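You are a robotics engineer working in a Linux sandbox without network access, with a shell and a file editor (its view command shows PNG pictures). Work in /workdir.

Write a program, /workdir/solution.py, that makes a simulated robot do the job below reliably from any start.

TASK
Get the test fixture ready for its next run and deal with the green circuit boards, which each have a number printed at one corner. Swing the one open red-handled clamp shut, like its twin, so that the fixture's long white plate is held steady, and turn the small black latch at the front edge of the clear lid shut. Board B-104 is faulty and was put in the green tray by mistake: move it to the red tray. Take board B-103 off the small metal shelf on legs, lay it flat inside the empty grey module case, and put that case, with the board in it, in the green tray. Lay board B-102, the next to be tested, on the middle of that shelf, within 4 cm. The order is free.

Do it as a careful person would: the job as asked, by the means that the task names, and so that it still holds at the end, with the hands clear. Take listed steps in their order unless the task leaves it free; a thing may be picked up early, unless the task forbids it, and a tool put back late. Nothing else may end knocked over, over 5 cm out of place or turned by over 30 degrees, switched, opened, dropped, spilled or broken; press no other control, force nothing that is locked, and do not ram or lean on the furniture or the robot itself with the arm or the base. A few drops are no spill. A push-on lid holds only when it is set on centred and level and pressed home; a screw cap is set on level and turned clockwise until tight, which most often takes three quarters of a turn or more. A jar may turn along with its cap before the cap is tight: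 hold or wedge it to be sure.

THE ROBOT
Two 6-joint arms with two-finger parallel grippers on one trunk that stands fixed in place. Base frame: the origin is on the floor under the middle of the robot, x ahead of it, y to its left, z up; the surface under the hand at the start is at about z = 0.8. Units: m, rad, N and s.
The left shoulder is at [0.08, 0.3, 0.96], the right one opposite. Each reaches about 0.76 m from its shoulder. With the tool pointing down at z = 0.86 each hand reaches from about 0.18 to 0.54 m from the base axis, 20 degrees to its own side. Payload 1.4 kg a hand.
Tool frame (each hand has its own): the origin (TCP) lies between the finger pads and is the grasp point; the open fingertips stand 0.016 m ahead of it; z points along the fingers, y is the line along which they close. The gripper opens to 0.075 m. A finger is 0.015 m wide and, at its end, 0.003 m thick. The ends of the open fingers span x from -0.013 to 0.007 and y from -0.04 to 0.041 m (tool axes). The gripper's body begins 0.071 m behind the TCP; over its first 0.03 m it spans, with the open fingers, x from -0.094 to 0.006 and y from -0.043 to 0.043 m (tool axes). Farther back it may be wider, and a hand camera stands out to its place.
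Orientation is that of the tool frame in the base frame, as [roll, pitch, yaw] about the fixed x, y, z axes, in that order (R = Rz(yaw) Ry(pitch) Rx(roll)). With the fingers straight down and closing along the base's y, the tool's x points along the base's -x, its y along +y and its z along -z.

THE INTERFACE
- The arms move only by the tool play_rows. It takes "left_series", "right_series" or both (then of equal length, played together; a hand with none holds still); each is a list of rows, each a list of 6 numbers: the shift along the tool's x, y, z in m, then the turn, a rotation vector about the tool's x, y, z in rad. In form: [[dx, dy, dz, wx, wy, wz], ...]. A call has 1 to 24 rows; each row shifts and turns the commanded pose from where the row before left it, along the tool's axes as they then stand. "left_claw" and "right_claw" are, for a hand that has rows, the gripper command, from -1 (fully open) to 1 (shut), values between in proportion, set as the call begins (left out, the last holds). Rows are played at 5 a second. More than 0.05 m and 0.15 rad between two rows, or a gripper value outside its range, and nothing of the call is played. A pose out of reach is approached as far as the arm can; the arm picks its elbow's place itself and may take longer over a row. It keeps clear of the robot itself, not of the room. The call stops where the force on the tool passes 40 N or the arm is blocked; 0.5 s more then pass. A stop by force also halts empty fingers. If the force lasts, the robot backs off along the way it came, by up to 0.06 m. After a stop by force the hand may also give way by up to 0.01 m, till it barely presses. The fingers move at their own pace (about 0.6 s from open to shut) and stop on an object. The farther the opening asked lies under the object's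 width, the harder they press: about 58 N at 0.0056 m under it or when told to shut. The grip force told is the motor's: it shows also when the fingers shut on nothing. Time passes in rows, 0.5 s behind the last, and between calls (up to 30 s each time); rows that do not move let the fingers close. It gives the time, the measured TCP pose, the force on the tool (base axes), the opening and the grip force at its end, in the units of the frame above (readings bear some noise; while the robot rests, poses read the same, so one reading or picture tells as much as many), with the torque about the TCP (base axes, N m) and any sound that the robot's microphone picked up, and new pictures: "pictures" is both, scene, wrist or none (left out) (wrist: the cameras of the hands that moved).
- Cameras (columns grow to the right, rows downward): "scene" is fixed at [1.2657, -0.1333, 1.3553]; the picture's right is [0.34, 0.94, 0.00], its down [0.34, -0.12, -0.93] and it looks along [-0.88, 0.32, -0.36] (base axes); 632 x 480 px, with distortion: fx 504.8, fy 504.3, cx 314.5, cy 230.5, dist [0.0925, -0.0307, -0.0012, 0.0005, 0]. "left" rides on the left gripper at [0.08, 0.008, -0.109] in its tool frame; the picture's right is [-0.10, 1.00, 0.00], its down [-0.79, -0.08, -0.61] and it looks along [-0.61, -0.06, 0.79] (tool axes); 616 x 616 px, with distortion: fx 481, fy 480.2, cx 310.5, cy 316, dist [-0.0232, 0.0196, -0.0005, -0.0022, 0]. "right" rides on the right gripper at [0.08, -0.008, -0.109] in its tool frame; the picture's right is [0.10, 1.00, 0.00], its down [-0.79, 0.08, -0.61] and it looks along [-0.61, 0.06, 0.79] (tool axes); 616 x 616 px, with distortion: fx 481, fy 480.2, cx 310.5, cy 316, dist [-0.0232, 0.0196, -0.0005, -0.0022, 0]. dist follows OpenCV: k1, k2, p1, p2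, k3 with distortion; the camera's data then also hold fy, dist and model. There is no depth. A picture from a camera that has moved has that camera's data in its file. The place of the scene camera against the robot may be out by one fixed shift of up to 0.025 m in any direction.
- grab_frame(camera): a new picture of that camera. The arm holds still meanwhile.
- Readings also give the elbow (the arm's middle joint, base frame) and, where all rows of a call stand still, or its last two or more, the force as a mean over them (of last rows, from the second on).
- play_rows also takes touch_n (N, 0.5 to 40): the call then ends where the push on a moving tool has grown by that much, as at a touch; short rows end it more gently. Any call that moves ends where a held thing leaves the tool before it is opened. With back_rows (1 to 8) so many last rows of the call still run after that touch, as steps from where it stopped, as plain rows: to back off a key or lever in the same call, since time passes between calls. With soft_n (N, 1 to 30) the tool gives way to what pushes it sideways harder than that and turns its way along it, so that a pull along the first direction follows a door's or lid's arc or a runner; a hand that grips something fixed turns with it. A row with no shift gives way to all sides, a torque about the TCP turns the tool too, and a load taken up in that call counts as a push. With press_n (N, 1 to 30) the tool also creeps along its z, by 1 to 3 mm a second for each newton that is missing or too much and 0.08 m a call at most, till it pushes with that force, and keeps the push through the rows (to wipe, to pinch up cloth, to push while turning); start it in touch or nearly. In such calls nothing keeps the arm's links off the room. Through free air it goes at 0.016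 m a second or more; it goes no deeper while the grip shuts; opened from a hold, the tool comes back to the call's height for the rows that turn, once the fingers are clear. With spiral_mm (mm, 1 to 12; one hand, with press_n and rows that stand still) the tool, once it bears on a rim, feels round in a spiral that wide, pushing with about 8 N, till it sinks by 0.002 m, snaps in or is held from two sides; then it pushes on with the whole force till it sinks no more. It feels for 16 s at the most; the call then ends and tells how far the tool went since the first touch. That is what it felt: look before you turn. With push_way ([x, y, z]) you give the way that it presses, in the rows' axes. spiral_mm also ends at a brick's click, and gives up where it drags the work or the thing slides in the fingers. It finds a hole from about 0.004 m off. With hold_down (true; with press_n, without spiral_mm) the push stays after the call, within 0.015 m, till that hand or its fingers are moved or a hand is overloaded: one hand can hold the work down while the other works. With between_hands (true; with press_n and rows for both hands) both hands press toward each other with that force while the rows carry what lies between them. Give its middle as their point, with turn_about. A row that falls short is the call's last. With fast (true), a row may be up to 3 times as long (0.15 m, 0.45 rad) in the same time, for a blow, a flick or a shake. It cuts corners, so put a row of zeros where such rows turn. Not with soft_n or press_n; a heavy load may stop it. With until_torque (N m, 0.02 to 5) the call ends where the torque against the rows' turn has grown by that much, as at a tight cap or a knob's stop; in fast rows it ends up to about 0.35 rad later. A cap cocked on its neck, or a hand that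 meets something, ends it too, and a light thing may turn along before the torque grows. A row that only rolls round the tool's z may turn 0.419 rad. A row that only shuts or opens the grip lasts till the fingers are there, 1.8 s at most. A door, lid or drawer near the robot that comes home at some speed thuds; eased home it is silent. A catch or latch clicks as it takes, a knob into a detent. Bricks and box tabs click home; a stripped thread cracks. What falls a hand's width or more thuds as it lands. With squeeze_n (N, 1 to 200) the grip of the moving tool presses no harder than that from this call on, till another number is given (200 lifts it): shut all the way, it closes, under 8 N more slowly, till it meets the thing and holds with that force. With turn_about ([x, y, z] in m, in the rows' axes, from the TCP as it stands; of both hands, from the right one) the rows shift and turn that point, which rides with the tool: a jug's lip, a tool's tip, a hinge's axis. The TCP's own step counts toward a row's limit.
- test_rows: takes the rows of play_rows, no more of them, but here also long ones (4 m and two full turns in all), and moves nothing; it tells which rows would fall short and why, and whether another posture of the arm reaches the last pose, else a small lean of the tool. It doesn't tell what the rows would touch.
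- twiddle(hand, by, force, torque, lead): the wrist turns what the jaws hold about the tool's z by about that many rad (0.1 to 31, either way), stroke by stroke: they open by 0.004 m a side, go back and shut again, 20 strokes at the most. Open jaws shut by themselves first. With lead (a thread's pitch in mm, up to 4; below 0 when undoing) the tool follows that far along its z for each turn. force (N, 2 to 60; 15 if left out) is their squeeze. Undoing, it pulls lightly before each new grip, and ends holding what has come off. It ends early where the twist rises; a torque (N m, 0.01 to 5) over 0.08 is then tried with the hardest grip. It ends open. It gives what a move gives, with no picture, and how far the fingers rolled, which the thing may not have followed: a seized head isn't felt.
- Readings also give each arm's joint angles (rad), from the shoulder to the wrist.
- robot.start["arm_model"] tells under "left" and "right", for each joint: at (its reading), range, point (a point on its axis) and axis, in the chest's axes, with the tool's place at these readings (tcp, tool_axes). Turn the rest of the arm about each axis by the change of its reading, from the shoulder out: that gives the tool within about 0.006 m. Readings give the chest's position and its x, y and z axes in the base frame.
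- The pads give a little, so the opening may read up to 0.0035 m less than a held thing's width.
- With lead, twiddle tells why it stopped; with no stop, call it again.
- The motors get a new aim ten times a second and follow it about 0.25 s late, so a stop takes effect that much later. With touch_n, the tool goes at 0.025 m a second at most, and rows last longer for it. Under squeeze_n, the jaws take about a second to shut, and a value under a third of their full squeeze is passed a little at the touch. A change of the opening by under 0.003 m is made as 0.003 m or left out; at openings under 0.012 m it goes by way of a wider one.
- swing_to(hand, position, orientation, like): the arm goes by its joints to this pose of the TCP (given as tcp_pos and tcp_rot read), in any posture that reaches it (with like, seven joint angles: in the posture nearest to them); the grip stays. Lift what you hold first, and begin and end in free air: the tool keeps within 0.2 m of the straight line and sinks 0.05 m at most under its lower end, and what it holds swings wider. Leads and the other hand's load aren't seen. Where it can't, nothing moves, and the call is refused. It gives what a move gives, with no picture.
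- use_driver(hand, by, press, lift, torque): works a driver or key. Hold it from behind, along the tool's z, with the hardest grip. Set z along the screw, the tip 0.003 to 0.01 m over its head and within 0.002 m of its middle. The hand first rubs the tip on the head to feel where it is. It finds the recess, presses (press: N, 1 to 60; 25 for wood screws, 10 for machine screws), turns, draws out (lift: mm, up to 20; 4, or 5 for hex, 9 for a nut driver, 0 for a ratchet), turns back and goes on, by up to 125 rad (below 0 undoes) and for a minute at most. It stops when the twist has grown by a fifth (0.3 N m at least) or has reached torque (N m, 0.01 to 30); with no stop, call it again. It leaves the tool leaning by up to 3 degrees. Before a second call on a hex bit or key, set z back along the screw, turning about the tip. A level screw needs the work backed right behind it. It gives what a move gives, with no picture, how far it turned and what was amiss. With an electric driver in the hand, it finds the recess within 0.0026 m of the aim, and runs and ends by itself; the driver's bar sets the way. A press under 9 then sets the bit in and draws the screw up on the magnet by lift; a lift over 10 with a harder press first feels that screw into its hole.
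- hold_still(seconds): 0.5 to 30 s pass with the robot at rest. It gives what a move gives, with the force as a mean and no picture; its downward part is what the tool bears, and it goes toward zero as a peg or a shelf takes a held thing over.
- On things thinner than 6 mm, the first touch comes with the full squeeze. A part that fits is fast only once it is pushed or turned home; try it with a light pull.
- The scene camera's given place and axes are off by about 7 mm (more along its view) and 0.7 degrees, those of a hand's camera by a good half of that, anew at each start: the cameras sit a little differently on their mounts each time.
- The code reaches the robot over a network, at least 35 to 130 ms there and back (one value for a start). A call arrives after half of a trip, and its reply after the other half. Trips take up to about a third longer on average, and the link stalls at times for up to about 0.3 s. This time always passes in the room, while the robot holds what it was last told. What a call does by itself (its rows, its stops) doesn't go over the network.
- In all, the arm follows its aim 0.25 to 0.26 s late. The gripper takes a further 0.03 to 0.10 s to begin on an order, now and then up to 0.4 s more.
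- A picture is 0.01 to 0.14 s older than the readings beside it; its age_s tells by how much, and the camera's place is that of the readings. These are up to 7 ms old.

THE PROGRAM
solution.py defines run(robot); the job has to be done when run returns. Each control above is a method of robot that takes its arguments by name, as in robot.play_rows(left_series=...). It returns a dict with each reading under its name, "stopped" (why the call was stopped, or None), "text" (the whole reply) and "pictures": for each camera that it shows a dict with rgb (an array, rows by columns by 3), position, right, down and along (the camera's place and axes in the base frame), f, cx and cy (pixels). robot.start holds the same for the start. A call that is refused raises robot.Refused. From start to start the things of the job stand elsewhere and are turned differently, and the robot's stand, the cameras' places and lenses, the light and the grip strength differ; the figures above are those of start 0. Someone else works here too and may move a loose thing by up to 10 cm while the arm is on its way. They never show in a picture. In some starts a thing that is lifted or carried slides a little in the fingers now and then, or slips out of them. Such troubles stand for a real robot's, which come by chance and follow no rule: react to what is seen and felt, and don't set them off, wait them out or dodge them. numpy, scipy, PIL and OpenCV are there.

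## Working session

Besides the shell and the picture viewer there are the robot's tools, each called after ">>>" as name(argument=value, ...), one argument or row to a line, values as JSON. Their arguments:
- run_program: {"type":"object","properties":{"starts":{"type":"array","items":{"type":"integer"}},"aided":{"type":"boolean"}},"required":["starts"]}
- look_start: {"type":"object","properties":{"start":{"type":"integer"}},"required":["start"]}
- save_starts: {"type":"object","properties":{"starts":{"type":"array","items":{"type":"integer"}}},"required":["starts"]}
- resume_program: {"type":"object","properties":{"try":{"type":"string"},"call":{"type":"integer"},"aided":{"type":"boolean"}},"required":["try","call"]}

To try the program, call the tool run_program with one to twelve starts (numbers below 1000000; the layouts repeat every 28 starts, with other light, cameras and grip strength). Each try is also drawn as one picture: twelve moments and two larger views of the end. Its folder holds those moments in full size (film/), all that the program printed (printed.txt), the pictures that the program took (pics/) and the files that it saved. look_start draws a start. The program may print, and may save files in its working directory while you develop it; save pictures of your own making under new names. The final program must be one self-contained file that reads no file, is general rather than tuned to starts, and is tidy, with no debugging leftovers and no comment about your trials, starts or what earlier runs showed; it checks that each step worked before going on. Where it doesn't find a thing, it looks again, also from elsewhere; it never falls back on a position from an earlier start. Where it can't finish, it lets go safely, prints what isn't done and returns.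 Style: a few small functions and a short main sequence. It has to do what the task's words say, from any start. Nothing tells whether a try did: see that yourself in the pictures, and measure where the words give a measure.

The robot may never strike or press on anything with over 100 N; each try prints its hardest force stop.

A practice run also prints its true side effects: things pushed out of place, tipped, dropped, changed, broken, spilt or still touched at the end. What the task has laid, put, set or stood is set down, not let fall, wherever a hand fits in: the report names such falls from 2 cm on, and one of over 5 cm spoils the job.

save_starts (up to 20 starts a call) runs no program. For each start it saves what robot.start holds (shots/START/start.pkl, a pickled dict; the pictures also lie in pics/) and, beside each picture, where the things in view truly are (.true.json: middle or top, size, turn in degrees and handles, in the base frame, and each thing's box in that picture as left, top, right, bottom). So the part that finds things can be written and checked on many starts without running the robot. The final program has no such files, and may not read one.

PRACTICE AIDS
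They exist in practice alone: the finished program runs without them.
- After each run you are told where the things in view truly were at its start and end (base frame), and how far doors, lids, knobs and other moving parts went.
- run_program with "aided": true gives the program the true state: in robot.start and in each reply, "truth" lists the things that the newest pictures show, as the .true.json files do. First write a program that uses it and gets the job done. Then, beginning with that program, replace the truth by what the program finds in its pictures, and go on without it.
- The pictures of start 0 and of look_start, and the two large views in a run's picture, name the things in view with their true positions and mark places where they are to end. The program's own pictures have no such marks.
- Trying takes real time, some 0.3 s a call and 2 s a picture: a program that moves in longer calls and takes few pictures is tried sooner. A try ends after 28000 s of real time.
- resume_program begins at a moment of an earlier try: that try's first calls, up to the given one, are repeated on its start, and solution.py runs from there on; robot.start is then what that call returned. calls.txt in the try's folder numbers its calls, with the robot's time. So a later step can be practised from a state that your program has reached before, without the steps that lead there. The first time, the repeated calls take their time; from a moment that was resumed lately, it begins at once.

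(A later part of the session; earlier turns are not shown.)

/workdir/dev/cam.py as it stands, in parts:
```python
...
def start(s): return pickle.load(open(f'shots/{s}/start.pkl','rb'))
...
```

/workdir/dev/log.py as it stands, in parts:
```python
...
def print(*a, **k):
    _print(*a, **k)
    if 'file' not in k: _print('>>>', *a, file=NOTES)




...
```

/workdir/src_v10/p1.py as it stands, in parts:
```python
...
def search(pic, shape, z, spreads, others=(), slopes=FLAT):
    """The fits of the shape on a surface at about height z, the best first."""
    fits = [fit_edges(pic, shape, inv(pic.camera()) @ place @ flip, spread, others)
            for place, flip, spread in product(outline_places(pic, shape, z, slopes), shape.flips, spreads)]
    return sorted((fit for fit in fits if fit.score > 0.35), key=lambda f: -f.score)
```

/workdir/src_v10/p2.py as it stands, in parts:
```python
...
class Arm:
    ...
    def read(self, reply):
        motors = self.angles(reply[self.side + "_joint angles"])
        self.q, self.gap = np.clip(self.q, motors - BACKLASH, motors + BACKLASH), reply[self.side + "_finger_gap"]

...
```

View /workdir/runs/054_start367/film.png

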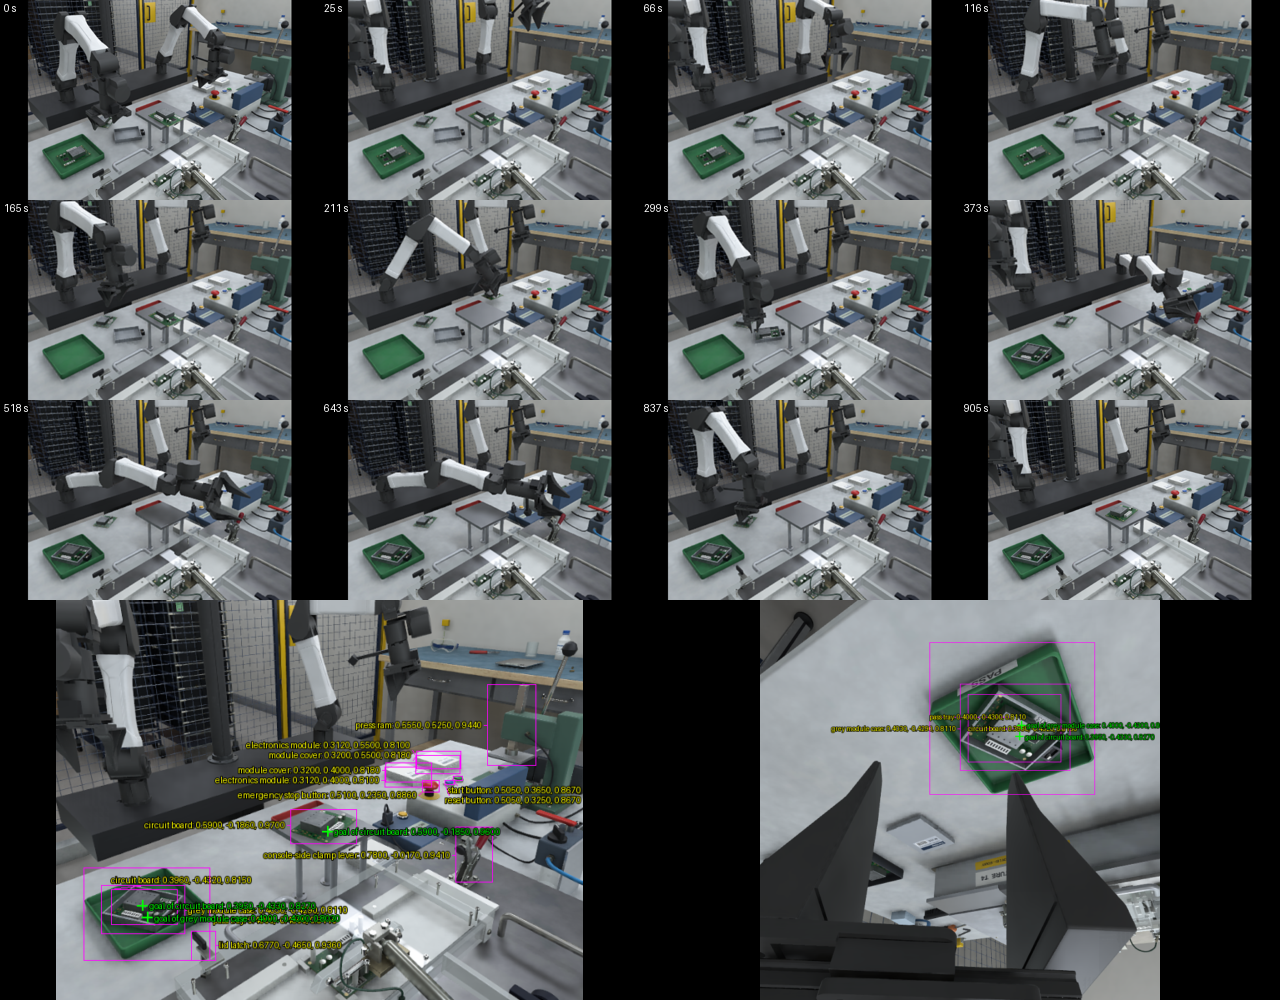

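```bash
cd /workdir && ls runs/054_start367 runs/054_start367/pics | head -120; cat runs/054_start367/printed.txt; wc -l runs/054_start367/calls.txt; sed -n 1,5p runs/054_start367/calls.txt | cut -c1-300; ls dev; cat dev/log.py dev/res.py
```

```text
runs/054_start367:
calls.txt
film
film.png
pics
printed.txt
solution.py

runs/054_start367/pics:
000_left.json
000_left.png
000_right.json
000_right.png
000_scene.json
000_scene.png
004_left.json
004_left.png
006_left.json
006_left.png
008_left.json
008_left.png
011_left.json
011_left.png
013_left.json
013_left.png
015_left.json
015_left.png
018_left.json
018_left.png
020_left.json
020_left.png
022_left.json
022_left.png
025_left.json
025_left.png
029_right.json
029_right.png
031_right.json
031_right.png
033_right.json
033_right.png
036_right.json
036_right.png
038_right.json
038_right.png
040_right.json
040_right.png
043_right.json
043_right.png
045_right.json
045_right.png
047_right.json
047_right.png
050_right.json
050_right.png
053_right.json
053_right.png
058_left.json
058_left.png
061_left.json
061_left.png
063_left.json
063_left.png
069_right.json
069_right.png
072_right.json
072_right.png
074_right.json
074_right.png
078_right.json
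078_right.png
084_right.json
084_right.png
089_right.json
089_right.png
091_right.json
091_right.png
093_right.json
093_right.png
096_right.json
096_right.png
104_right.json
104_right.png
106_right.json
106_right.png
109_right.json
109_right.png
111_right.json
111_right.png
115_right.json
115_right.png
117_right.json
117_right.png
120_right.json
120_right.png
122_right.json
122_right.png
129_right.json
129_right.png
133_right.json
133_right.png
135_right.json
135_right.png
137_right.json
137_right.png
145_right.json
145_right.png
147_right.json
147_right.png
150_right.json
150_right.png
153_right.json
153_right.png
162_right.json
162_right.png
164_right.json
164_right.png
167_right.json
167_right.png
169_right.json
B-103: it is no longer where it was
clamp: stopped in row 11 (right hand): the arm was blocked (hand on something outside); the commanded pose is now the measured one
clamp: stopped in row 5 (right hand): the arm was blocked (hand on something outside); the commanded pose is now the measured one
clamp: stopped in row 12 (right hand): the arm was blocked (hand on something outside); the commanded pose is now the measured one
clamp: stopped in row 15 (right hand): the force on the tool passed its limit at 51 N (the readings are from after the stop); the commanded pose is now the measured one
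clamp: stopped in row 11 (right hand): the arm was blocked (hand on something outside); the commanded pose is now the measured one
Not done: the clamp shut.
452 runs/054_start367/calls.txt
1 3.0 s play_rows
2 5.6 s play_rows
3 5.7 s grab_frame
4 7.9 s play_rows
5 8.0 s grab_frame
R.pkl
bench.py
cal0.pkl
cal11.pkl
cal12.pkl
cam.py
dims.py
drop.py
drop2.py
drop3.py
e1.py
e2.py
e3.py
e4.py
e5.py
e6.py
e7.py
ed.py
kin0.py
lev.py
levers.pkl
levers2.pkl
log.py
mock.py
mont.py
p0.py
p1.py
pm.py
probe.py
red.py
res.py
res2.py
res_old.py
res_shut.py
show.py
sight.pkl
str.py
sum.py
t1.py
t10.py
t101.py
t102.py
t103.py
t104.py
t105.py
t106.py
t107.py
t108.py
t109.py
t11.py
t110.py
t111.py
t112.py
t12.py
t13.py
t14.py
t15.py
t16.py
t17.py
t18.py
t19.py
t2.py
t20.py
t21.py
t22.py
t23.py
t24.py
t25.py
t26.py
t27.py
t28.py
t3.py
t30.py
t31.py
t32.py
t33.py
t34.py
t35.py
t36.py
t37.py
t38.py
t39.py
t4.py
t40.py
t41.py
t42.py
t43.py
t44.py
t45.py
t46.py
t47.py
t48.py
t49.py
t5.py
t50.py
t51.py
t52.py
t53.py
t54.py
t55.py
t56.py
t57.py
t58.py
t59.py
t6.py
t60.py
t61.py
t62.py
t63.py
t64.py
t65.py
t66.py
t67.py
t68.py
t69.py
t7.py
t70.py
t71.py
t72.py
t73.py
t8.py
t80.py
t81.py
t82.py
t83.py
t84.py
t85.py
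t86.py
t87.py
t88.py
t9.py
tilt.py
u.py
import pickle, time
LOG = []
np.set_printoptions(precision=1, suppress=True, linewidth=200)
LAST = {}
NOTES = open('notes.txt', 'w')
_print = print


def print(*a, **k):
    _print(*a, **k)
    if 'file' not in k: _print('>>>', *a, file=NOTES)




def note(*a):
    a = [f"{x.score:.2f}/{x.share:.2f}" if isinstance(x, Fit) else f"{x:.3g}" if isinstance(x, float) else x for x in a]
    print(f"[{LAST.get('n', 0)}]", *a, file=NOTES, flush=True)


def true_poses():
    tr = LAST.get('truth') or []
    tr = tr['things'] if isinstance(tr, dict) else tr
    out = []
    for t in tr:
        n = t['name']
        if n == 'circuit board' and 'yaw' in t: out.append((BOARD, pose(t['centre'][:2] + [t['centre'][2] - .009], [0, 0, t['yaw'] * DEG]), t['tilt']))
        if n == 'grey module case' and 'yaw' in t: out.append((CASE, pose(t['centre'][:2] + [t['centre'][2] - .0073], [0, 0, (t['yaw'] + 90) * DEG]) @ shift(-.0085), t['tilt']))
        if n in ('pass tray', 'reject tray'): out.append((GREEN_TRAY if n[0] == 'p' else RED_TRAY, pose(t['centre'][:2] + [.8], [0, 0, (t['yaw'] + 90) * DEG]), 0))
        if n == 'pick-off shelf': out.append((SHELF, shift(*t['top']) @ shift(y=-.011), 0))
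    return out


def versus(shape, T):
    c = [(norm(P[:3, 3] - T[:3, 3]), shape.nearest_twin(P, T), tilt) for s, P, tilt in true_poses() if s is shape or (s is CASE and shape is FULL_CASE)]
    if not c: return ''
    d, P, tilt = min(c, key=lambda c: c[0])
    return f"{(T - P)[:3, 3] * 1000}{six(inv(P) @ levelled(T))[5] / DEG:.1f}" + (f" tilt{tilt}" if tilt else '')


def report(world, pic, fits, wanted):
    arm = pic.arm
    line = [f"{n} {f.score:.2f}/{f.share:.2f}{versus(world.things[n].shape, world.seen[n])}" for n, f in fits.items()]
    if arm.held:
        T = arm.tool() @ arm.held.pose
        if 'case' in world.things and norm((T - world.things['case'].pose)[:3, 3]) < .1: line.append(f"fused {versus(CASE, world.things['case'].pose)}")
        line.append(f"HELD tilt {np.arccos(min(T[2, 2], 1)) / DEG:.1f} {versus(arm.held.shape, T)}")
    note(f"look#{len(LOG) - 1}", arm.side[0], wanted, '|', ' | '.join(line))
    LOG[-1].update(wanted=wanted, errors=arm.errors, mount=arm.mount, q=arm.q, gap=arm.gap, held=arm.held and (SHAPES.index(arm.held.shape), arm.held.pose),
                   things={n: (SHAPES.index(t.shape), t.pose) for n, t in world.things.items()}, fits={n: tuple(f) for n, f in fits.items()})


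SHAPES = [BOARD, CASE, FULL_CASE, SHELF, GREEN_TRAY, RED_TRAY]
_picture = Arm.picture


def picture(self):
    pic = _picture(self)
    LOG[-1].update(errors=self.errors, mount=self.mount, q=self.q, gap=self.gap)
    return pic


Arm.picture = picture


class Spy:
    def __init__(s, robot): s.robot, s.start, s.Refused = robot, robot.start, robot.Refused

    def __getattr__(s, name):
        def call(**k):
            r = getattr(s.robot, name)(**k); LAST['n'] = LAST.get('n', 0) + 1
            if name == 'grab_frame':
                LAST['truth'] = r.get('truth'); d = dict(r['pictures'][k['camera']]); d['rgb'] = cv2.imencode('.png', d['rgb'])[1]
                LOG.append(dict(side=k['camera'], data=d, truth=r.get('truth'), call=LAST['n']))
            else: LAST['reply'] = r
            if r.get('stopped'): note('STOPPED', r['text'][:400])
            return r
        return call


_run = run


def run(robot):
    t0 = time.time()
    try: _run(Spy(robot))
    finally:
        import resource; note('real', time.time() - t0, 'sim', LAST.get('reply', {}).get('time'), 'rss', resource.getrusage(0).ru_maxrss // 1000)
        pickle.dump(dict(log=LOG, trace=TRACE, start=dict(robot.start)), open('log.pkl', 'wb'))


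def lever_true(name):
    tr = LAST.get('truth') or []
    tr = tr['things'] if isinstance(tr, dict) else tr
    return next((t for t in tr if t['name'] == ('lid latch' if name == 'latch' else 'console-side clamp lever')), None)


def lever_truth(lever, pic, angle, offset):
    t = lever_true(lever.name); F = pose(pic.camera()[:3, :3] @ offset) @ lever.frame
    LOG[-1].update(lever=(lever.name, F, angle, lever.frame))
    return f"#{len(LOG) - 1} " + ('' if t is None else f"TRUE {t['now']} err {(F[:3, 3] - t['pivot'] - (0, 0, .049 * (lever.name == 'latch'))) * 1000}")


TRACE = []


def trace(arm, path, aims, stopped):
    TRACE.append(dict(n=LAST.get('n'), side=arm.side, path=path, aims=aims, q=arm.q, motors=arm.angles(LAST['reply'][arm.side + '_joint angles']), stopped=stopped, held=bool(arm.held), r=norm(arm.tool()[:2, 3] - arm.base[:2]), text=sounds()))


def sounds():
    r = LAST['reply']
    return [l for l in r['text'].split('\n') if not l.startswith(('left_', 'right_', 'time', 'chest'))]
import pickle
RUN, IDX = '041_start300', 51
def restored(robot):
    D = pickle.load(open(f'/workdir/runs/{RUN}/log.pkl', 'rb')); L = D['log'][:IDX + 1]
    class F: start = D['start']
    world = World(F); spy = Spy(robot)
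    for arm in world.arms:
        l = [k for k in L if k['side'] == arm.side and 'errors' in k][-1]
        arm.robot, arm.errors, arm.mount = spy, l['errors'], l['mount']
    world.things = {n: Thing(SHAPES[s], T) for n, (s, T) in [k for k in L if 'things' in k][-1]['things'].items()}
    r = spy.hold_still(seconds=0.5)
    for arm in world.arms: arm.read(r)
    world.busy = [a for a in world.arms if a.side == L[-1]['side']]
    return world, L[-1], spy
def run(robot):
    world, l, spy = restored(robot)
    try: print(shut(world, 'clamp'))
    finally: pickle.dump(dict(log=LOG, trace=TRACE, start=pickle.load(open(f'/workdir/runs/{RUN}/log.pkl', 'rb'))['start']), open('log.pkl', 'wb'))
```

```bash
cd /workdir && cp solution.py solution_054.py.bak && python3 build.py log && cat dev/pm.py; ls runs/054_start367/pics/*.png | sed 's/.*\///' | tr '\n' ' ' | cut -c700-; cat src/p7.py | grep -n DEV
```

```text
1493 lines
"""pm.py rundir n... : montage of a run's own pictures"""
import sys,glob,cv2,numpy as np
ims=[]
for n in sys.argv[2:]:
    f=[f for f in glob.glob(f'/workdir/runs/{sys.argv[1]}/pics/{int(n):03d}_*.png')][0]
    im=cv2.resize(cv2.imread(f)[:460],(411,307),interpolation=cv2.INTER_AREA); cv2.putText(im,f.split('/')[-1],(4,14),0,.45,(0,255,255),1); ims.append(im)
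while len(ims)%3 and len(ims)>3: ims.append(0*ims[0])
cv2.imwrite('/workdir/v/a.png',np.vstack([np.hstack(ims[i:i+3]) for i in range(0,len(ims),3)]))
 153_right.png 162_right.png 164_right.png 167_right.png 169_right.png 171_right.png 178_right.png 181_right.png 183_right.png 186_right.png 192_right.png 194_right.png 196_right.png 198_right.png 200_right.png 208_right.png 210_right.png 215_left.png 217_left.png 219_left.png 224_left.png 253_left.png 259_right.png 261_right.png 263_right.png 266_right.png 275_right.png 278_right.png 280_right.png 282_right.png 312_right.png 314_right.png 336_right.png 338_right.png 340_right.png 342_right.png 350_right.png 352_right.png 354_right.png 356_right.png 384_right.png 386_right.png 399_right.png 401_right.png 403_right.png 405_right.png 411_right.png 414_right.png 416_right.png 419_right.png 445_right.png 448_right.png 450_right.png 452_right.png 455_right.png 464_right.png 466_right.png 468_right.png 470_right.png 477_right.png 479_right.png 485_right.png 490_right.png 492_right.png 494_right.png 501_right.png 
55:        note("lever", self.name, score, angle / DEG, pic.camera()[:3, :3] @ offset * 1000, lever_truth(self, pic, angle, offset))  #DEV
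102:        plan_push.dbg = [*getattr(plan_push, 'dbg', [])[:len(options) - 1], (arm.side, cost[best], batch[best] / DEG, reach[best, [0, 3, 6, 7]] * 1000, np.maximum(room[best, [0, 3, 6]] * 1000, -99), flaw[best, [0, 3, 6, 7]] * 1000)]  #DEV
103:    [note("push option", *min((d for d in plan_push.dbg if d[0] == a.side), key=lambda d: d[1])) for a in arms]  #DEV
114:        note("stroke", (T - arm.tool())[:3, 3] @ lever.frame[:3, :3] * 1000, arm.clicks)  #DEV
127:        note("lean", (T - arm.tool())[:3, 3] @ lever.frame[:3, :3] * 1000, lean * 1000, LAST['reply'][arm.side + '_wrist_force'] @ lever.frame[:3, :3], arm.clicks - clicks)  #DEV
137:        note("REACH", arm.least_bend)  #DEV
```

>>> run_program(
  starts=[367],
  aided=true,
)

```text
start 367: the program ran to its end; ended at 581 s after 325 calls; force stops 0; side effects: none; picture: runs/055_start367/film.png
truly, at the start (base frame, m): console-side clamp lever middle [0.78, -0.009, 0.932], turned to 58.0 degrees (shut 0.0, open 58.0); lid latch middle [0.677, -0.466, 0.936], turned to 90.0 degrees (shut 0.0, open 90.0); circuit board middle [0.4, -0.43, 0.813], turned 90.0 degrees; circuit board middle [0.621, -0.197, 0.97], turned 179.0 degrees; grey module case middle [0.425, -0.211, 0.807], turned -28.0 degrees; green tray top [0.4, -0.43, 0.803], turned 90.0 degrees; circuit board middle [0.265, -0.228, 0.809], turned -57.0 degrees; pick-off shelf top [0.59, -0.174, 0.961], turned 90.0 degrees; reset button middle [0.505, 0.325, 0.867], slid to -0.0 (shut 0.0, open 0.004); start button middle [0.505, 0.365, 0.867], slid to -0.0 (shut 0.0, open 0.004); emergency stop button middle [0.51, 0.235, 0.886], slid to 0.0 (shut 0.0, open 0.008); module cover middle [0.32, 0.4, 0.818], turned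 90.0 degrees; pass tray middle [0.4, -0.43, 0.811], turned 90.0 degrees; electronics module middle [0.312, 0.4, 0.81], turned 90.0 degrees; tester mode dial middle [0.575, 0.3, 0.869], turned to 0.0 degrees (shut 0.0, open 60.0); flash button middle [0.502, 0.148, 0.835], slid to -0.0 (shut 0.0, open 0.004)
truly, at the end (base frame, m): console-side clamp lever middle [0.78, -0.057, 0.955], turned to -0.0 degrees (shut 0.0, open 58.0); lid latch middle [0.677, -0.465, 0.936], turned to -0.0 degrees (shut 0.0, open 90.0); circuit board middle [0.401, -0.43, 0.815], turned -150.0 degrees; grey module case middle [0.407, -0.426, 0.811], turned -61.0 degrees; green tray top [0.4, -0.43, 0.803], turned 90.0 degrees; circuit board middle [0.589, -0.185, 0.97], turned -76.0 degrees; pick-off shelf top [0.59, -0.174, 0.961], turned 90.0 degrees; module cover middle [0.32, 0.4, 0.818], turned 90.0 degrees; electronics module middle [0.312, 0.4, 0.81], turned 90.0 degrees; module cover middle [0.32, 0.55, 0.818], turned 90.0 degrees; pass tray middle [0.4, -0.43, 0.811], turned 90.0 degrees; electronics module middle [0.312, 0.55, 0.81], turned 90.0 degrees; start button middle [0.505, 0.365, 0.867], slid to -0.0 (shut 0.0, open 0.004); reset button middle [0.505, 0.325, 0.867], slid to -0.0 (shut 0.0, open 0.004); press ram middle [0.555, 0.525, 0.944], slid to -0.0 (shut 0.0, open 0.06); emergency stop button middle [0.51, 0.235, 0.886], slid to 0.0 (shut 0.0, open 0.008)
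truly, parts that move: console-side clamp lever turns from 0 (shut) to 58 (open) degrees: 58 at the start, -0 to 58 on the way, -0 at the end; lid latch turns from 0 (shut) to 90 (open) degrees: 90 at the start, -0 to 90 on the way, -0 at the end; reset button slides from 0 (shut) to 4 (open) mm: -0 at the start, -0 to -0 on the way, -0 at the end; start button slides from 0 (shut) to 4 (open) mm: -0 at the start, -0 to -0 on the way, -0 at the end; emergency stop button slides from 0 (shut) to 8 (open) mm: 0 at the start, 0 to 0 on the way, 0 at the end; tester mode dial turns from 0 (shut) to 60 (open) degrees: 0 at the start, 0 to 0 on the way, 0 at the end; flash button slides from 0 (shut) to 4 (open) mm: -0 at the start, -0 to -0 on the way, -0 at the end; press lever turns from 0 (shut) to 100 (open) degrees: -0 at the start, -0 to -0 on the way, -0 at the end
B-103: stopped in row 6 (right hand): the held thing left the tool; the commanded pose is now the measured one
All done.
```

```bash
cd /workdir && python3 dev/pm.py 054_start367 219 224 253 263 266 275 282 312 314 336 342 350 && sed -n 190,400p runs/054_start367/calls.txt | awk '{printf "%s:%s%s ", $1,$2,($4=="grab_frame"?"P":"")}'; cat runs/054_start367/pics/253_left.json; ls runs/054_start367/film; grep -nE "push option|lever|stroke|lean|REACH" runs/055_start367/notes.txt | head -60
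```

```text
190:355.1 191:355.2P 192:357.9 193:361.7 194:363.3 195:364.9 196:366.5 197:368.3 198:369.9 199:371.4 200:373.0 201:374.8 202:376.8 203:378.3 204:379.5 205:380.9 206:382.0 207:383.2 208:384.4 209:385.8 210:387.0 211:388.8 212:390.6 213:391.9 214:393.4 215:395.0 216:397.1 217:402.6 218:402.6P 219:407.7 220:411.5 221:415.3 222:419.7 223:419.8P 224:422.7 225:423.0P 226:426.8 227:426.9P 228:430.1 229:434.6 230:434.7P 231:438.9 232:440.9 233:444.6 234:448.1 235:451.4 236:455.6 237:461.5 238:461.6P 239:464.5 240:464.6P 241:468.2 242:468.3P 243:473.9 244:473.9P 245:477.6 246:481.2 247:484.8 248:486.0 249:487.6 250:488.9 251:490.5 252:492.1 253:494.2 254:496.0 255:497.8 256:500.0 257:501.8 258:503.7 259:505.3 260:506.5 261:507.7 262:508.9 263:510.1 264:511.3 265:512.5 266:513.9 267:515.0 268:517.6 269:519.0 270:520.2 271:524.8 272:524.9P 273:531.9 274:531.9P 275:535.9 276:539.5 277:543.1 278:544.2 279:545.4 280:546.8 281:548.2 282:550.0 283:552.0 284:554.0 285:556.0 286:557.8 287:559.5 288:561.9 289:563.5 290:565.1 291:567.2 292:572.4 293:578.4 294:578.5P 295:581.5 296:581.6P 297:585.4 298:585.5P 299:591.5 300:591.6P 301:595.7 302:599.5 303:603.0 304:606.5 305:610.1 306:615.7 307:615.8P 308:618.8 309:618.8P 310:622.5 311:622.5P 312:628.0 313:628.1P 314:631.9 315:635.5 316:639.0 317:640.6 318:642.6 319:644.9 320:646.5 321:648.9 322:650.9 323:653.1 324:654.7 325:655.9 326:657.3 327:659.1 328:660.5 329:661.9 330:663.3 331:664.5 332:665.8 333:668.2 334:669.4 335:671.2 336:672.5 337:673.9 338:679.3 339:679.4P 340:686.5 341:686.5P 342:690.7 343:695.5 344:696.9 345:698.2 346:699.6 347:701.2 348:703.0 349:705.0 350:708.5 351:712.8 352:716.1 353:716.2P 354:719.2 355:719.2P 356:722.8 357:722.9P 358:728.8 359:728.9P 360:732.8 361:737.4 362:740.6 363:744.2 364:752.1 365:752.2P 366:755.1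 367:755.3P 368:758.5 369:758.6P 370:761.1 371:768.4 372:768.5P 373:773.9 374:777.3 375:778.7 376:779.9 377:781.0 378:782.2 379:783.6 380:785.0 381:786.4 382:787.6 383:788.8 384:790.0 385:791.4 386:792.8 387:794.1 388:795.5 389:796.9 390:798.3 391:799.9 392:801.5 393:802.9 394:804.9 395:806.7 396:809.0 397:809.1P 398:814.5 399:817.9 400:818.0P {"position": [0.6704, 0.1376, 0.9885], "right": [-0.1174, -0.3238, 0.9389], "down": [-0.9687, -0.1708, -0.1801], "along": [0.2186, -0.9306, -0.2936], "f": 481.0, "cx": 310.5, "cy": 316.0, "fy": 480.2, "dist": [-0.0232, 0.0196, -0.0005, -0.0022, 0], "model": "radial", "age_s": 0.114}00_0s.png
01_25s.png
02_66s.png
03_116s.png
04_165s.png
05_211s.png
06_299s.png
07_373s.png
08_518s.png
09_643s.png
10_837s.png
11_905s.png
141:[194] push option left 6.06 [-12.   84.  105.   11.5] [14.5 12.   3.6  3.3] [ 6.6 22.  11.7] [2.9 1.8 4.4 7.6]
142:[194] push option right 32.5 [-18.   84.  -15.   11.5] [-60.2 -33.1   0.6   1.9] [-99.  -99.   10.2] [31.5 26.9 25.1 22.7]
145:[202] lever clamp 0.668 58 [-0.3 -1.8 -4.4] #67 TRUE 58.0 err [-4.   7.8 -4. ]
146:[203] push option left 7.54 [-12.   84.  105.   11.5] [14.1  5.9  3.   2.6] [ 6.5 21.8 17. ] [ 2.9  1.7 11.  14.1]
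147:[206] lever clamp 0.529 58 [-0.4 -2.2  4.1] #68 TRUE 58.0 err [-4.4  5.6  0.1]
148:[206] push option left 7.53 [-12.   84.  105.   11.5] [13.5  5.1  2.9  2.5] [ 6.5 21.9 17.8] [ 2.9  1.7 11.7 14.9]
151:[210] stroke [ 2.  -0.5  1.1] 0
152:[211] stroke [ 9.2  1.6 -1.1] 0
153:[212] stroke [ 9.8 -2.4 -1. ] 0
154:[213] stroke [ 4.2 -1.7  0.7] 0
155:[214] stroke [-1.  -2.4  1.2] 0
156:[215] stroke [-1.2 -3.3  2.7] 0
157:[216] stroke [ 9.1 -0.8  2.6] 0
158:[217] stroke [16.   4.2 -4.5] 0
159:[218] lean [13.4 -0.4 -4.1] 0.364 [-2.4 -2.3 -4. ] 0
160:[219] lean [-2.4 -2.5 -0.6] 2.9 [-1.5 -2.4 -4.7] 0
161:[220] lean [-0.8 -3.6  0.8] 6.51 [ 2.1  5.1 10.3] 0
162:[221] lean [-1.6 -7.1  1.4] 13.6 [-0.   7.3 10.6] 0
163:[222] lean [-0.3 -4.7  0.9] 18.3 [2.8 4.1 4.7] 0
164:[223] lean [-0.1 -2.6 -0.1] 20.9 [ 1.1  1.6 -1.7] 1
165:[224] lean [  6.6  15.5 -11. ] 20.9 [-1.  -3.4 -5.9] 1
172:[233] lever clamp 0.627 0 [-0.1  4.3  2.6] #69 TRUE -0.0 err [-4.5  9.9  2.7]
173:[233] push option left 32.8 [ -6.  30. 105.   0.] [-351.1 -336.5 -318.7 -318.7] [-99. -99. -99.] [21.5 12.2 12.9 12.9]
174:[233] push option right 3.68 [ 36.  54. -45.   0.] [25.8 43.4 61.9 61.9] [ 5.  15.  28.9] [7.5 4.1 1.8 1.8]
177:[241] lever latch 0.589 90 [2.9 0.6 1.3] #72 TRUE 90.0 err [-7.7  3.9  1.5]
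178:[242] push option right 3.62 [ 36.   66.  -45.    5.7] [31.3 60.4 82.  82. ] [ 5.  15.  27.5] [7.7 4.3 0.  0. ]
179:[244] lever latch 0.512 90 [-0.3  0.4  0.6] #73 TRUE 90.0 err [-8.   4.3  2.1]
180:[244] push option right 3.39 [ 36.   66.  -45.    5.7] [31.5 60.6 82.  82. ] [ 5.  15.  27.5] [7.7 4.3 0.  0. ]
185:[250] stroke [ 1.7 -2.  -3.8] 0
186:[251] stroke [ 3.6 -1.1 -3.1] 0
187:[252] stroke [ 1.9  1.2 -4.1] 0
188:[253] stroke [ 1.7  1.3 -3.4] 0
189:[254] stroke [ 1.2  0.7 -3.2] 0
190:[255] stroke [ 1.6 -0.7 -3.2] 0
191:[256] stroke [ 1.4  0.3 -2.4] 0
192:[257] stroke [ 0.8 -1.1 -3.3] 0
193:[258] stroke [ 1.  -2.7 -3.6] 0
194:[259] stroke [ 0.8 -2.6 -5. ] 0
195:[260] stroke [-0.2 -1.5 -4.4] 0
196:[261] stroke [ 0.5 -2.7 -5. ] 0
197:[262] lean [ 0.6 -5.  -4. ] 5 [-2.6  3.   0.6] 0
198:[263] lean [ 0.2 -5.3 -3.7] 10.3 [-1.3  4.   2.2] 1
199:[264] lean [-0.  -7.4 -4.2] 17.7 [-2.1  4.7  2.6] 1
205:[271] lever latch 0.611 0 [ 1.9 -0.1  1. ] #74 TRUE -0.0 err [-6.1  4.2  3.1]
```

View /workdir/v/a.png

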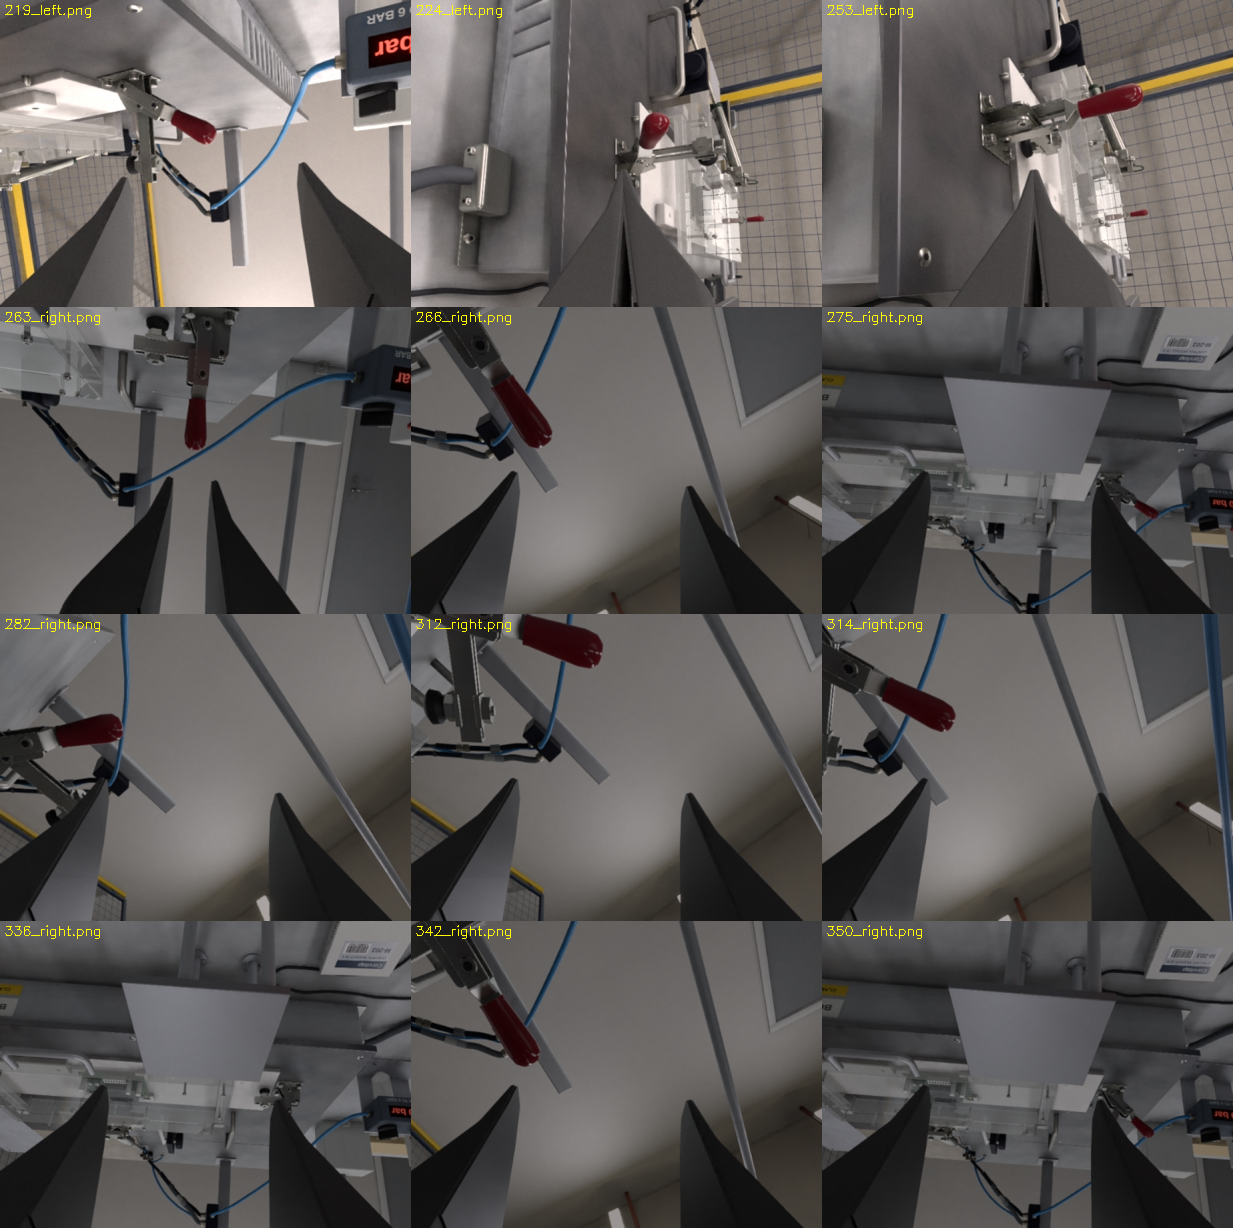

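```bash
cd /workdir && cat > dev/t113.py <<'E'
import glob,re
for f in sorted(glob.glob('/workdir/runs/0[345]*/notes.txt')):
    L=open(f).read().split('\n'); out=[]; click=None; lean=None; n=0; side=''
    for l in L:
        m=re.search(r'push option (\w+)',l)
        if m: side=m[1][0]
        m=re.search(r'\] lean \[.*?\] (\S+) \[.*\] (\d)',l)
        if m: lean,click=float(m[1]),int(m[2]); n+=1
        if 'REACH' in l: out.append('REACH')
        if l.startswith('>>> clamp'): out.append('TROUBLE:'+l[11:40]); lean=None
        m=re.search(r'lever clamp (\S+) (\S+) .*?#\d+ ?(?:TRUE (\S+))?',l)
        if m and (lean is not None or (out and float(m[2])!=58)):
            out.append(f"{side}:seen {float(m[2]):.0f} true {m[3]} lean {lean} n{n} click {click}"); lean=click=None; n=0
        if 'lever latch' in l: break
    if len(out)!=1 or 'true -0.0' not in out[0] and 'true 0.0' not in out[0] and 'None' not in out[0]: 
        if out: print(f.split('/')[3],' | '.join(out)[:600])
E
python3 dev/t113.py | tail -60
```

```text
033_start132 l:seen 12 true 10.8 lean 2.04 n9 click 0 | l:seen 12 true 10.8 lean None n0 click None | l:seen 2 true 1.9 lean 0.133 n9 click 0 | l:seen 0 true 1.9 lean None n0 click None | l:seen 2 true 1.9 lean 2.49 n9 click 0 | l:seen 0 true 1.9 lean None n0 click None | l:seen 0 true 1.9 lean 3.84 n9 click 0 | l:seen 0 true 1.9 lean None n0 click None | l:seen 0 true 1.9 lean 3.12 n9 click 0 | l:seen 0 true 1.9 lean None n0 click None | l:seen 0 true 1.9 lean 2.58 n9 click 0 | l:seen 0 true 1.9 lean None n0 click None | l:seen 0 true 1.9 lean 0.787 n9 click 0 | l:seen 2 true 1.9 lean None n0 click None |
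034_start132 l:seen 4 true 1.9 lean 11.1 n9 click 0 | l:seen 4 true 1.9 lean None n0 click None | l:seen 2 true 1.8 lean 15.2 n9 click 0 | l:seen 4 true 1.8 lean None n0 click None | l:seen 4 true 1.8 lean 12.2 n9 click 0 | l:seen 4 true 1.8 lean None n0 click None | l:seen 2 true 1.8 lean 12.9 n9 click 0 | l:seen 0 true 1.8 lean None n0 click None | l:seen 0 true 1.8 lean 7.33 n9 click 0 | l:seen 4 true 1.8 lean None n0 click None | l:seen 0 true 1.8 lean 9.86 n9 click 0 | l:seen -2 true 1.8 lean None n0 click None | l:seen 0 true 1.8 lean 8.83 n9 click 0 | l:seen -2 true 1.8 lean None n0 click None | l:s
035_start171 l:seen -2 true -0.0 lean 24.8 n9 click 0 | l:seen 0 true -0.0 lean None n0 click None | l:seen 4 true -0.0 lean 16.5 n9 click 0 | l:seen 2 true -0.0 lean None n0 click None | l:seen 2 true -0.0 lean 25.7 n9 click 0 | l:seen 4 true -0.0 lean None n0 click None | l:seen 0 true -0.0 lean 27.6 n9 click 0 | l:seen -2 true -0.0 lean None n0 click None | l:seen -2 true -0.0 lean 13.9 n9 click 0 | l:seen -2 true -0.0 lean None n0 click None | l:seen 2 true -0.0 lean 9.95 n9 click 0 | l:seen 0 true -0.0 lean None n0 click None | l:seen 0 true -0.0 lean 19.7 n9 click 0 | l:seen 0 true -0.0 lean None n0 
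039_start262 TROUBLE:stopped in row 7 (left hand): | r:seen 2 true 1.8 lean None n1 click 0 | l:seen 2 true 1.8 lean None n0 click None | l:seen -2 true -0.0 lean 40.1 n4 click 1
041_start300 l:seen 8 true 8.4 lean 2.68 n9 click 0 | l:seen 8 true 8.4 lean None n0 click None | l:seen 2 true 1.8 lean 1.79 n9 click 0 | l:seen 2 true 1.8 lean None n0 click None | l:seen 4 true 1.8 lean 3.99 n9 click 0 | l:seen 6 true 1.8 lean None n0 click None | l:seen 4 true 1.8 lean 3.37 n9 click 0 | l:seen 4 true 1.8 lean None n0 click None | l:seen 2 true 1.8 lean 2.16 n9 click 0 | l:seen 4 true 1.8 lean None n0 click None | l:seen 4 true 1.8 lean 3.7 n9 click 0 | l:seen 2 true 1.8 lean None n0 click None | l:seen 2 true 1.8 lean 1.02 n9 click 0 | l:seen 2 true 1.8 lean None n0 click None | l:seen
044_start300 l:seen 4 true 1.8 lean 1.58 n9 click 0 | l:seen 2 true 1.8 lean None n0 click None | TROUBLE:stopped in row 3 (left hand): | r:seen 2 true 1.8 lean None n6 click 0 | l:seen 0 true 1.8 lean None n0 click None | l:seen 0 true 1.8 lean 6.48 n9 click 0 | l:seen 2 true 1.8 lean None n0 click None | l:seen 6 true 1.8 lean 65.1 n4 click 0 | l:seen 2 true 1.8 lean None n0 click None | l:seen 4 true 1.8 lean 1.11 n9 click 0 | l:seen 4 true 1.8 lean None n0 click None | l:seen 2 true 1.8 lean 2.32 n9 click 0
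045_start300 REACH | l:seen 26 true 25.3 lean 1.3 n9 click 0 | l:seen 24 true 25.3 lean None n0 click None | REACH | l:seen 0 true 1.8 lean 10.1 n9 click 0 | l:seen 0 true 1.8 lean None n0 click None | REACH | l:seen -2 true 1.8 lean 5.36 n9 click 0 | l:seen -2 true 1.8 lean None n0 click None | REACH | l:seen 0 true 1.8 lean 0.928 n9 click 0 | l:seen -4 true 1.8 lean None n0 click None | REACH | l:seen -2 true 1.8 lean 2.37 n9 click 0 | l:seen 0 true 1.8 lean None n0 click None | REACH | l:seen 0 true 1.8 lean 2.46 n9 click 0 | l:seen -2 true 1.8 lean None n0 click None | REACH | l:seen -2 true 1.8 lean 1
047_start300 REACH | l:seen 12 true 9.8 lean 1.89 n9 click 0 | l:seen 8 true 9.8 lean None n0 click None | l:seen -2 true -0.0 lean 25.0 n7 click 1
```

```bash
cd /workdir && cat > dev/t114.py <<'E'
import glob,re,collections
C=collections.Counter(); odd=[]
for f in sorted(glob.glob('/workdir/runs/0*/notes.txt')):
    L=open(f).read().split('\n'); clicks={'clamp':0,'latch':0}; click=lean=None; was={'clamp':False,'latch':False}
    for l in L:
        m=re.search(r'\] lean \[.*?\] (\S+) \[.*\] (\d)',l)
        if m: lean,click=float(m[1]),int(m[2])
        m=re.search(r'lever (clamp|latch) (\S+) (\S+) .*?#\d+ ?TRUE (\S+)',l)
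        if m and lean is not None:
            home=abs(float(m[4]))<0.5
            if not was[m[1]]:
                C[m[1],'home' if home else 'short','click' if click else 'silent']+=1
                if bool(click)!=home: odd.append((f.split('/')[3],m[1],m[3],m[4],lean,click))
            was[m[1]]|=home; lean=None
for k in sorted(C): print(k,C[k])
for o in odd: print(o)
E
python3 dev/t114.py; grep -n "lean\|stroke\|lever" runs/035_start171/notes.txt | head -30
```

```text
('clamp', 'home', 'click') 56
('clamp', 'home', 'silent') 2
('clamp', 'short', 'click') 1
('clamp', 'short', 'silent') 55
('latch', 'home', 'click') 36
('latch', 'short', 'click') 2
('latch', 'short', 'silent') 1
('022_start135', 'latch', '4', '3.1', 0.0, 1)
('026_start143', 'clamp', '2', '1.8', 5.63, 1)
('026_start143', 'clamp', '-4', '0.0', 29.4, 0)
('026_start143', 'latch', '2', '0.9', 7.85, 1)
('035_start171', 'clamp', '-2', '-0.0', 24.8, 0)
113:[178] lever clamp 0.682 58 [-3.2 -2.1 -3.2] #63 TRUE 58.0 err [-12.1   3.   -2.8]
115:[182] lever clamp 0.556 58 [4.  2.5 2.3] #64 TRUE 58.0 err [-8.1  5.5 -0.5]
121:[188] stroke [ 3.3 -1.9  2.2] 0
122:[189] stroke [10.7 -0.5 -1.5] 0
123:[190] stroke [11.  -2.4 -0.2] 0
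124:[191] stroke [ 7.6 -4.5  0.2] 0
125:[192] stroke [-3.7 -0.1  1.6] 0
126:[193] stroke [-8.3 -2.5  3. ] 0
127:[194] stroke [18.1 -0.7 -0.3] 0
128:[195] stroke [-1.8 -0.5 -0.8] 0
129:[196] lean [-6.7 -2.2  0.3] 2.18 [-1.2 -2.9 -6. ] 0
130:[197] lean [19.7 -2.6 -1.4] 4.75 [2.5 2.1 3.8] 0
131:[198] lean [ 3.2 -2.2  0. ] 6.91 [-1.5  1.7  2.4] 0
132:[199] lean [ 3.6 -4.2  1. ] 11.1 [-1.   2.9  5.1] 0
133:[200] lean [ 2.1 -3.3 -0.7] 14.4 [-1.4  1.4 -1.8] 0
134:[201] lean [ 4.8 -3.  -0.1] 17.4 [0.6 6.8 9.2] 0
135:[202] lean [ 1.8 -2.9  0.1] 20.3 [-0.1 -2.3 -6.3] 0
136:[203] lean [ 2.  -2.4 -0.7] 22.6 [-1.1 -2.7 -8.3] 0
137:[204] lean [ 1.6 -2.2 -1.8] 24.8 [-1.5 -1.9 -7. ] 0
143:[212] lever clamp 0.675 -2 [2.4 4.1 1.5] #65 TRUE -0.0 err [-5.7  9.5  0.9]
147:[214] lever clamp 0.476 0 [ 1.4 -3.9 -1. ] #66 TRUE -0.0 err [-4.3  5.6 -0.1]
153:[221] stroke [26.1 -3.1 -0.2] 1
154:[222] stroke [27.8 -0.6 -3. ] 1
155:[223] lean [ 4.7  0.8 -2.3] 0 [-1.8 -0.7 -3.9] 0
156:[224] lean [ 3.1 -0.3 -2.1] 0.298 [-2.2 -3.4 -8.7] 0
157:[225] lean [-1.2 -1.1 -2.2] 1.36 [-1.2  2.1  3.7] 0
158:[226] lean [ 1.6 -3.6 -1.1] 5 [-0.8 -0.5 -2.5] 0
159:[227] lean [ 1.5 -3.5 -1.1] 8.53 [-1.3 -1.1 -5.2] 0
160:[228] lean [ 2.3 -3.2 -1.3] 11.7 [ 0.4 -2.  -5.5] 0
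161:[229] lean [-0.  -1.8 -2.1] 13.6 [-2.6 -2.9 -8.6] 0
```

```bash
cd /workdir && grep -n "lean\|stroke\|lever\|>>>" runs/026_start143/notes.txt | head -42; cat > solution.py <<'E'
def run(robot):
    print(robot.start["text"][:900])
    print(robot.hold_still(seconds=0.5)["time"])
E
```

```text
10:>>> B-104: it is no longer where it was
123:[191] lever clamp 0.642 58 [-5.2 -1.2 -4.1] #66 TRUE 58.0 err [-9.7  8.3 -3.9]
125:[195] lever clamp 0.574 58 [4.2 1.5 1.6] #67 TRUE 58.0 err [-5.5  9.7 -2.2]
129:[199] stroke [-0.4 -2.5  1. ] 0
130:[200] stroke [ 6.6 -3.1  1.1] 0
131:[201] stroke [ 0.6 -1.6  0.4] 0
132:[202] stroke [ 0.1 -1.3  1.2] 0
133:[203] stroke [-2.1 -1.6 -0.3] 0
134:[204] stroke [11.  -0.7  1.6] 0
135:[205] stroke [-4.3 -1.1 -0.9] 0
136:[206] stroke [-11.3   2.7  -1.9] 0
137:[207] lean [ 5.1 -1.8  1.8] 1.78 [ 0.4 -0.4 -0.5] 0
138:[208] lean [-9.5 -2.3  0.1] 4.04 [-0.6  3.1  5.8] 0
139:[209] lean [-3.  -1.6 -0.4] 5.63 [ 0.1 -3.5 -6.9] 1
143:[214] lever clamp 0.138 2 [ -5.7   5.  -29.2] #68 TRUE 1.8 err [-11.2  14.7 -31.4]
144:>>> clamp: it is not to be seen
149:[220] lever clamp 0.689 2 [ 0.7  0.2 -5. ] #71 TRUE 1.8 err [-3.4  9.2 -4.7]
151:[222] lever clamp 0.535 4 [ 4.8 -3.9 -0. ] #72 TRUE 1.8 err [ 1.4  5.4 -4.7]
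157:[228] stroke [-10.9  -2.2   0.2] 0
158:[229] stroke [ 8.1  0.6 -1.1] 0
159:[230] lean [ 6.9 -1.3 -3. ] 1.34 [-1.5 -3.4 -9.1] 0
160:[231] lean [ 6.2 -3.3 -5. ] 4.66 [-1.6 -0.6 -2.8] 0
161:[232] lean [ 7.5 -6.1 -4.4] 10.7 [ 1.8  5.9 10.3] 0
162:[233] lean [ 6.  -8.9 -5.1] 19.6 [-2.4 -3.  -9. ] 0
163:[234] lean [ 32.    5.7 -10.5] 19.6 [-2.1 -0.3 -0.9] 0
164:[235] lean [-7.6  0.3 -9.6] 19.6 [-0.8  2.2  4.7] 0
165:[236] lean [ 4.5 -2.5 -6.1] 22.1 [-0.5 -0.9 -1.6] 0
166:[237] lean [ 5.3 -3.3 -7.4] 25.4 [-2.2 -2.1 -4.5] 0
167:[238] lean [ 6.2 -4.  -9. ] 29.4 [-2.4 -1.7 -1.6] 0
170:[242] lever clamp 0.227 -4 [  2.7  -4.4 -16.7] #73 TRUE 0.0 err [  4.1   0.9 -21.4]
171:>>> clamp: it is not to be seen
176:[250] lever clamp 0.735 0 [-1.3  1.9 -0.7] #76 TRUE 0.0 err [-9.   3.3 -0.5]
178:[253] lever clamp 0.632 0 [-4.5 -3.4  2.3] #77 TRUE 0.0 err [-13.5  -0.1   1.8]
184:[259] stroke [-3.9 -0.3  0.5] 0
185:[260] stroke [-2.8 -0.3  0.5] 0
186:[261] lean [-1.6 -3.6 -1.2] 3.56 [ 0.1  4.1 -9. ] 0
187:[262] lean [-1.4 -6.5 -1.3] 10.1 [-1.6  2.9 -3.5] 0
188:[263] lean [-2.1 -9.  -2.6] 19 [-1.   5.9 -5.7] 0
189:[264] lean [ -1.7 -10.5  -3. ] 29.6 [-2.4  3.9 -0.3] 0
190:[265] lean [  0.1 -10.5  -3. ] 40.1 [-0.1  2.1  5.8] 0
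191:[266] lean [ 0.5 -9.1 -2.4] 49.2 [1.4 2.  7.8] 0
192:[267] lean [-0.1 -9.1 -2.1] 58.3 [2.1 6.9 0.7] 0
```

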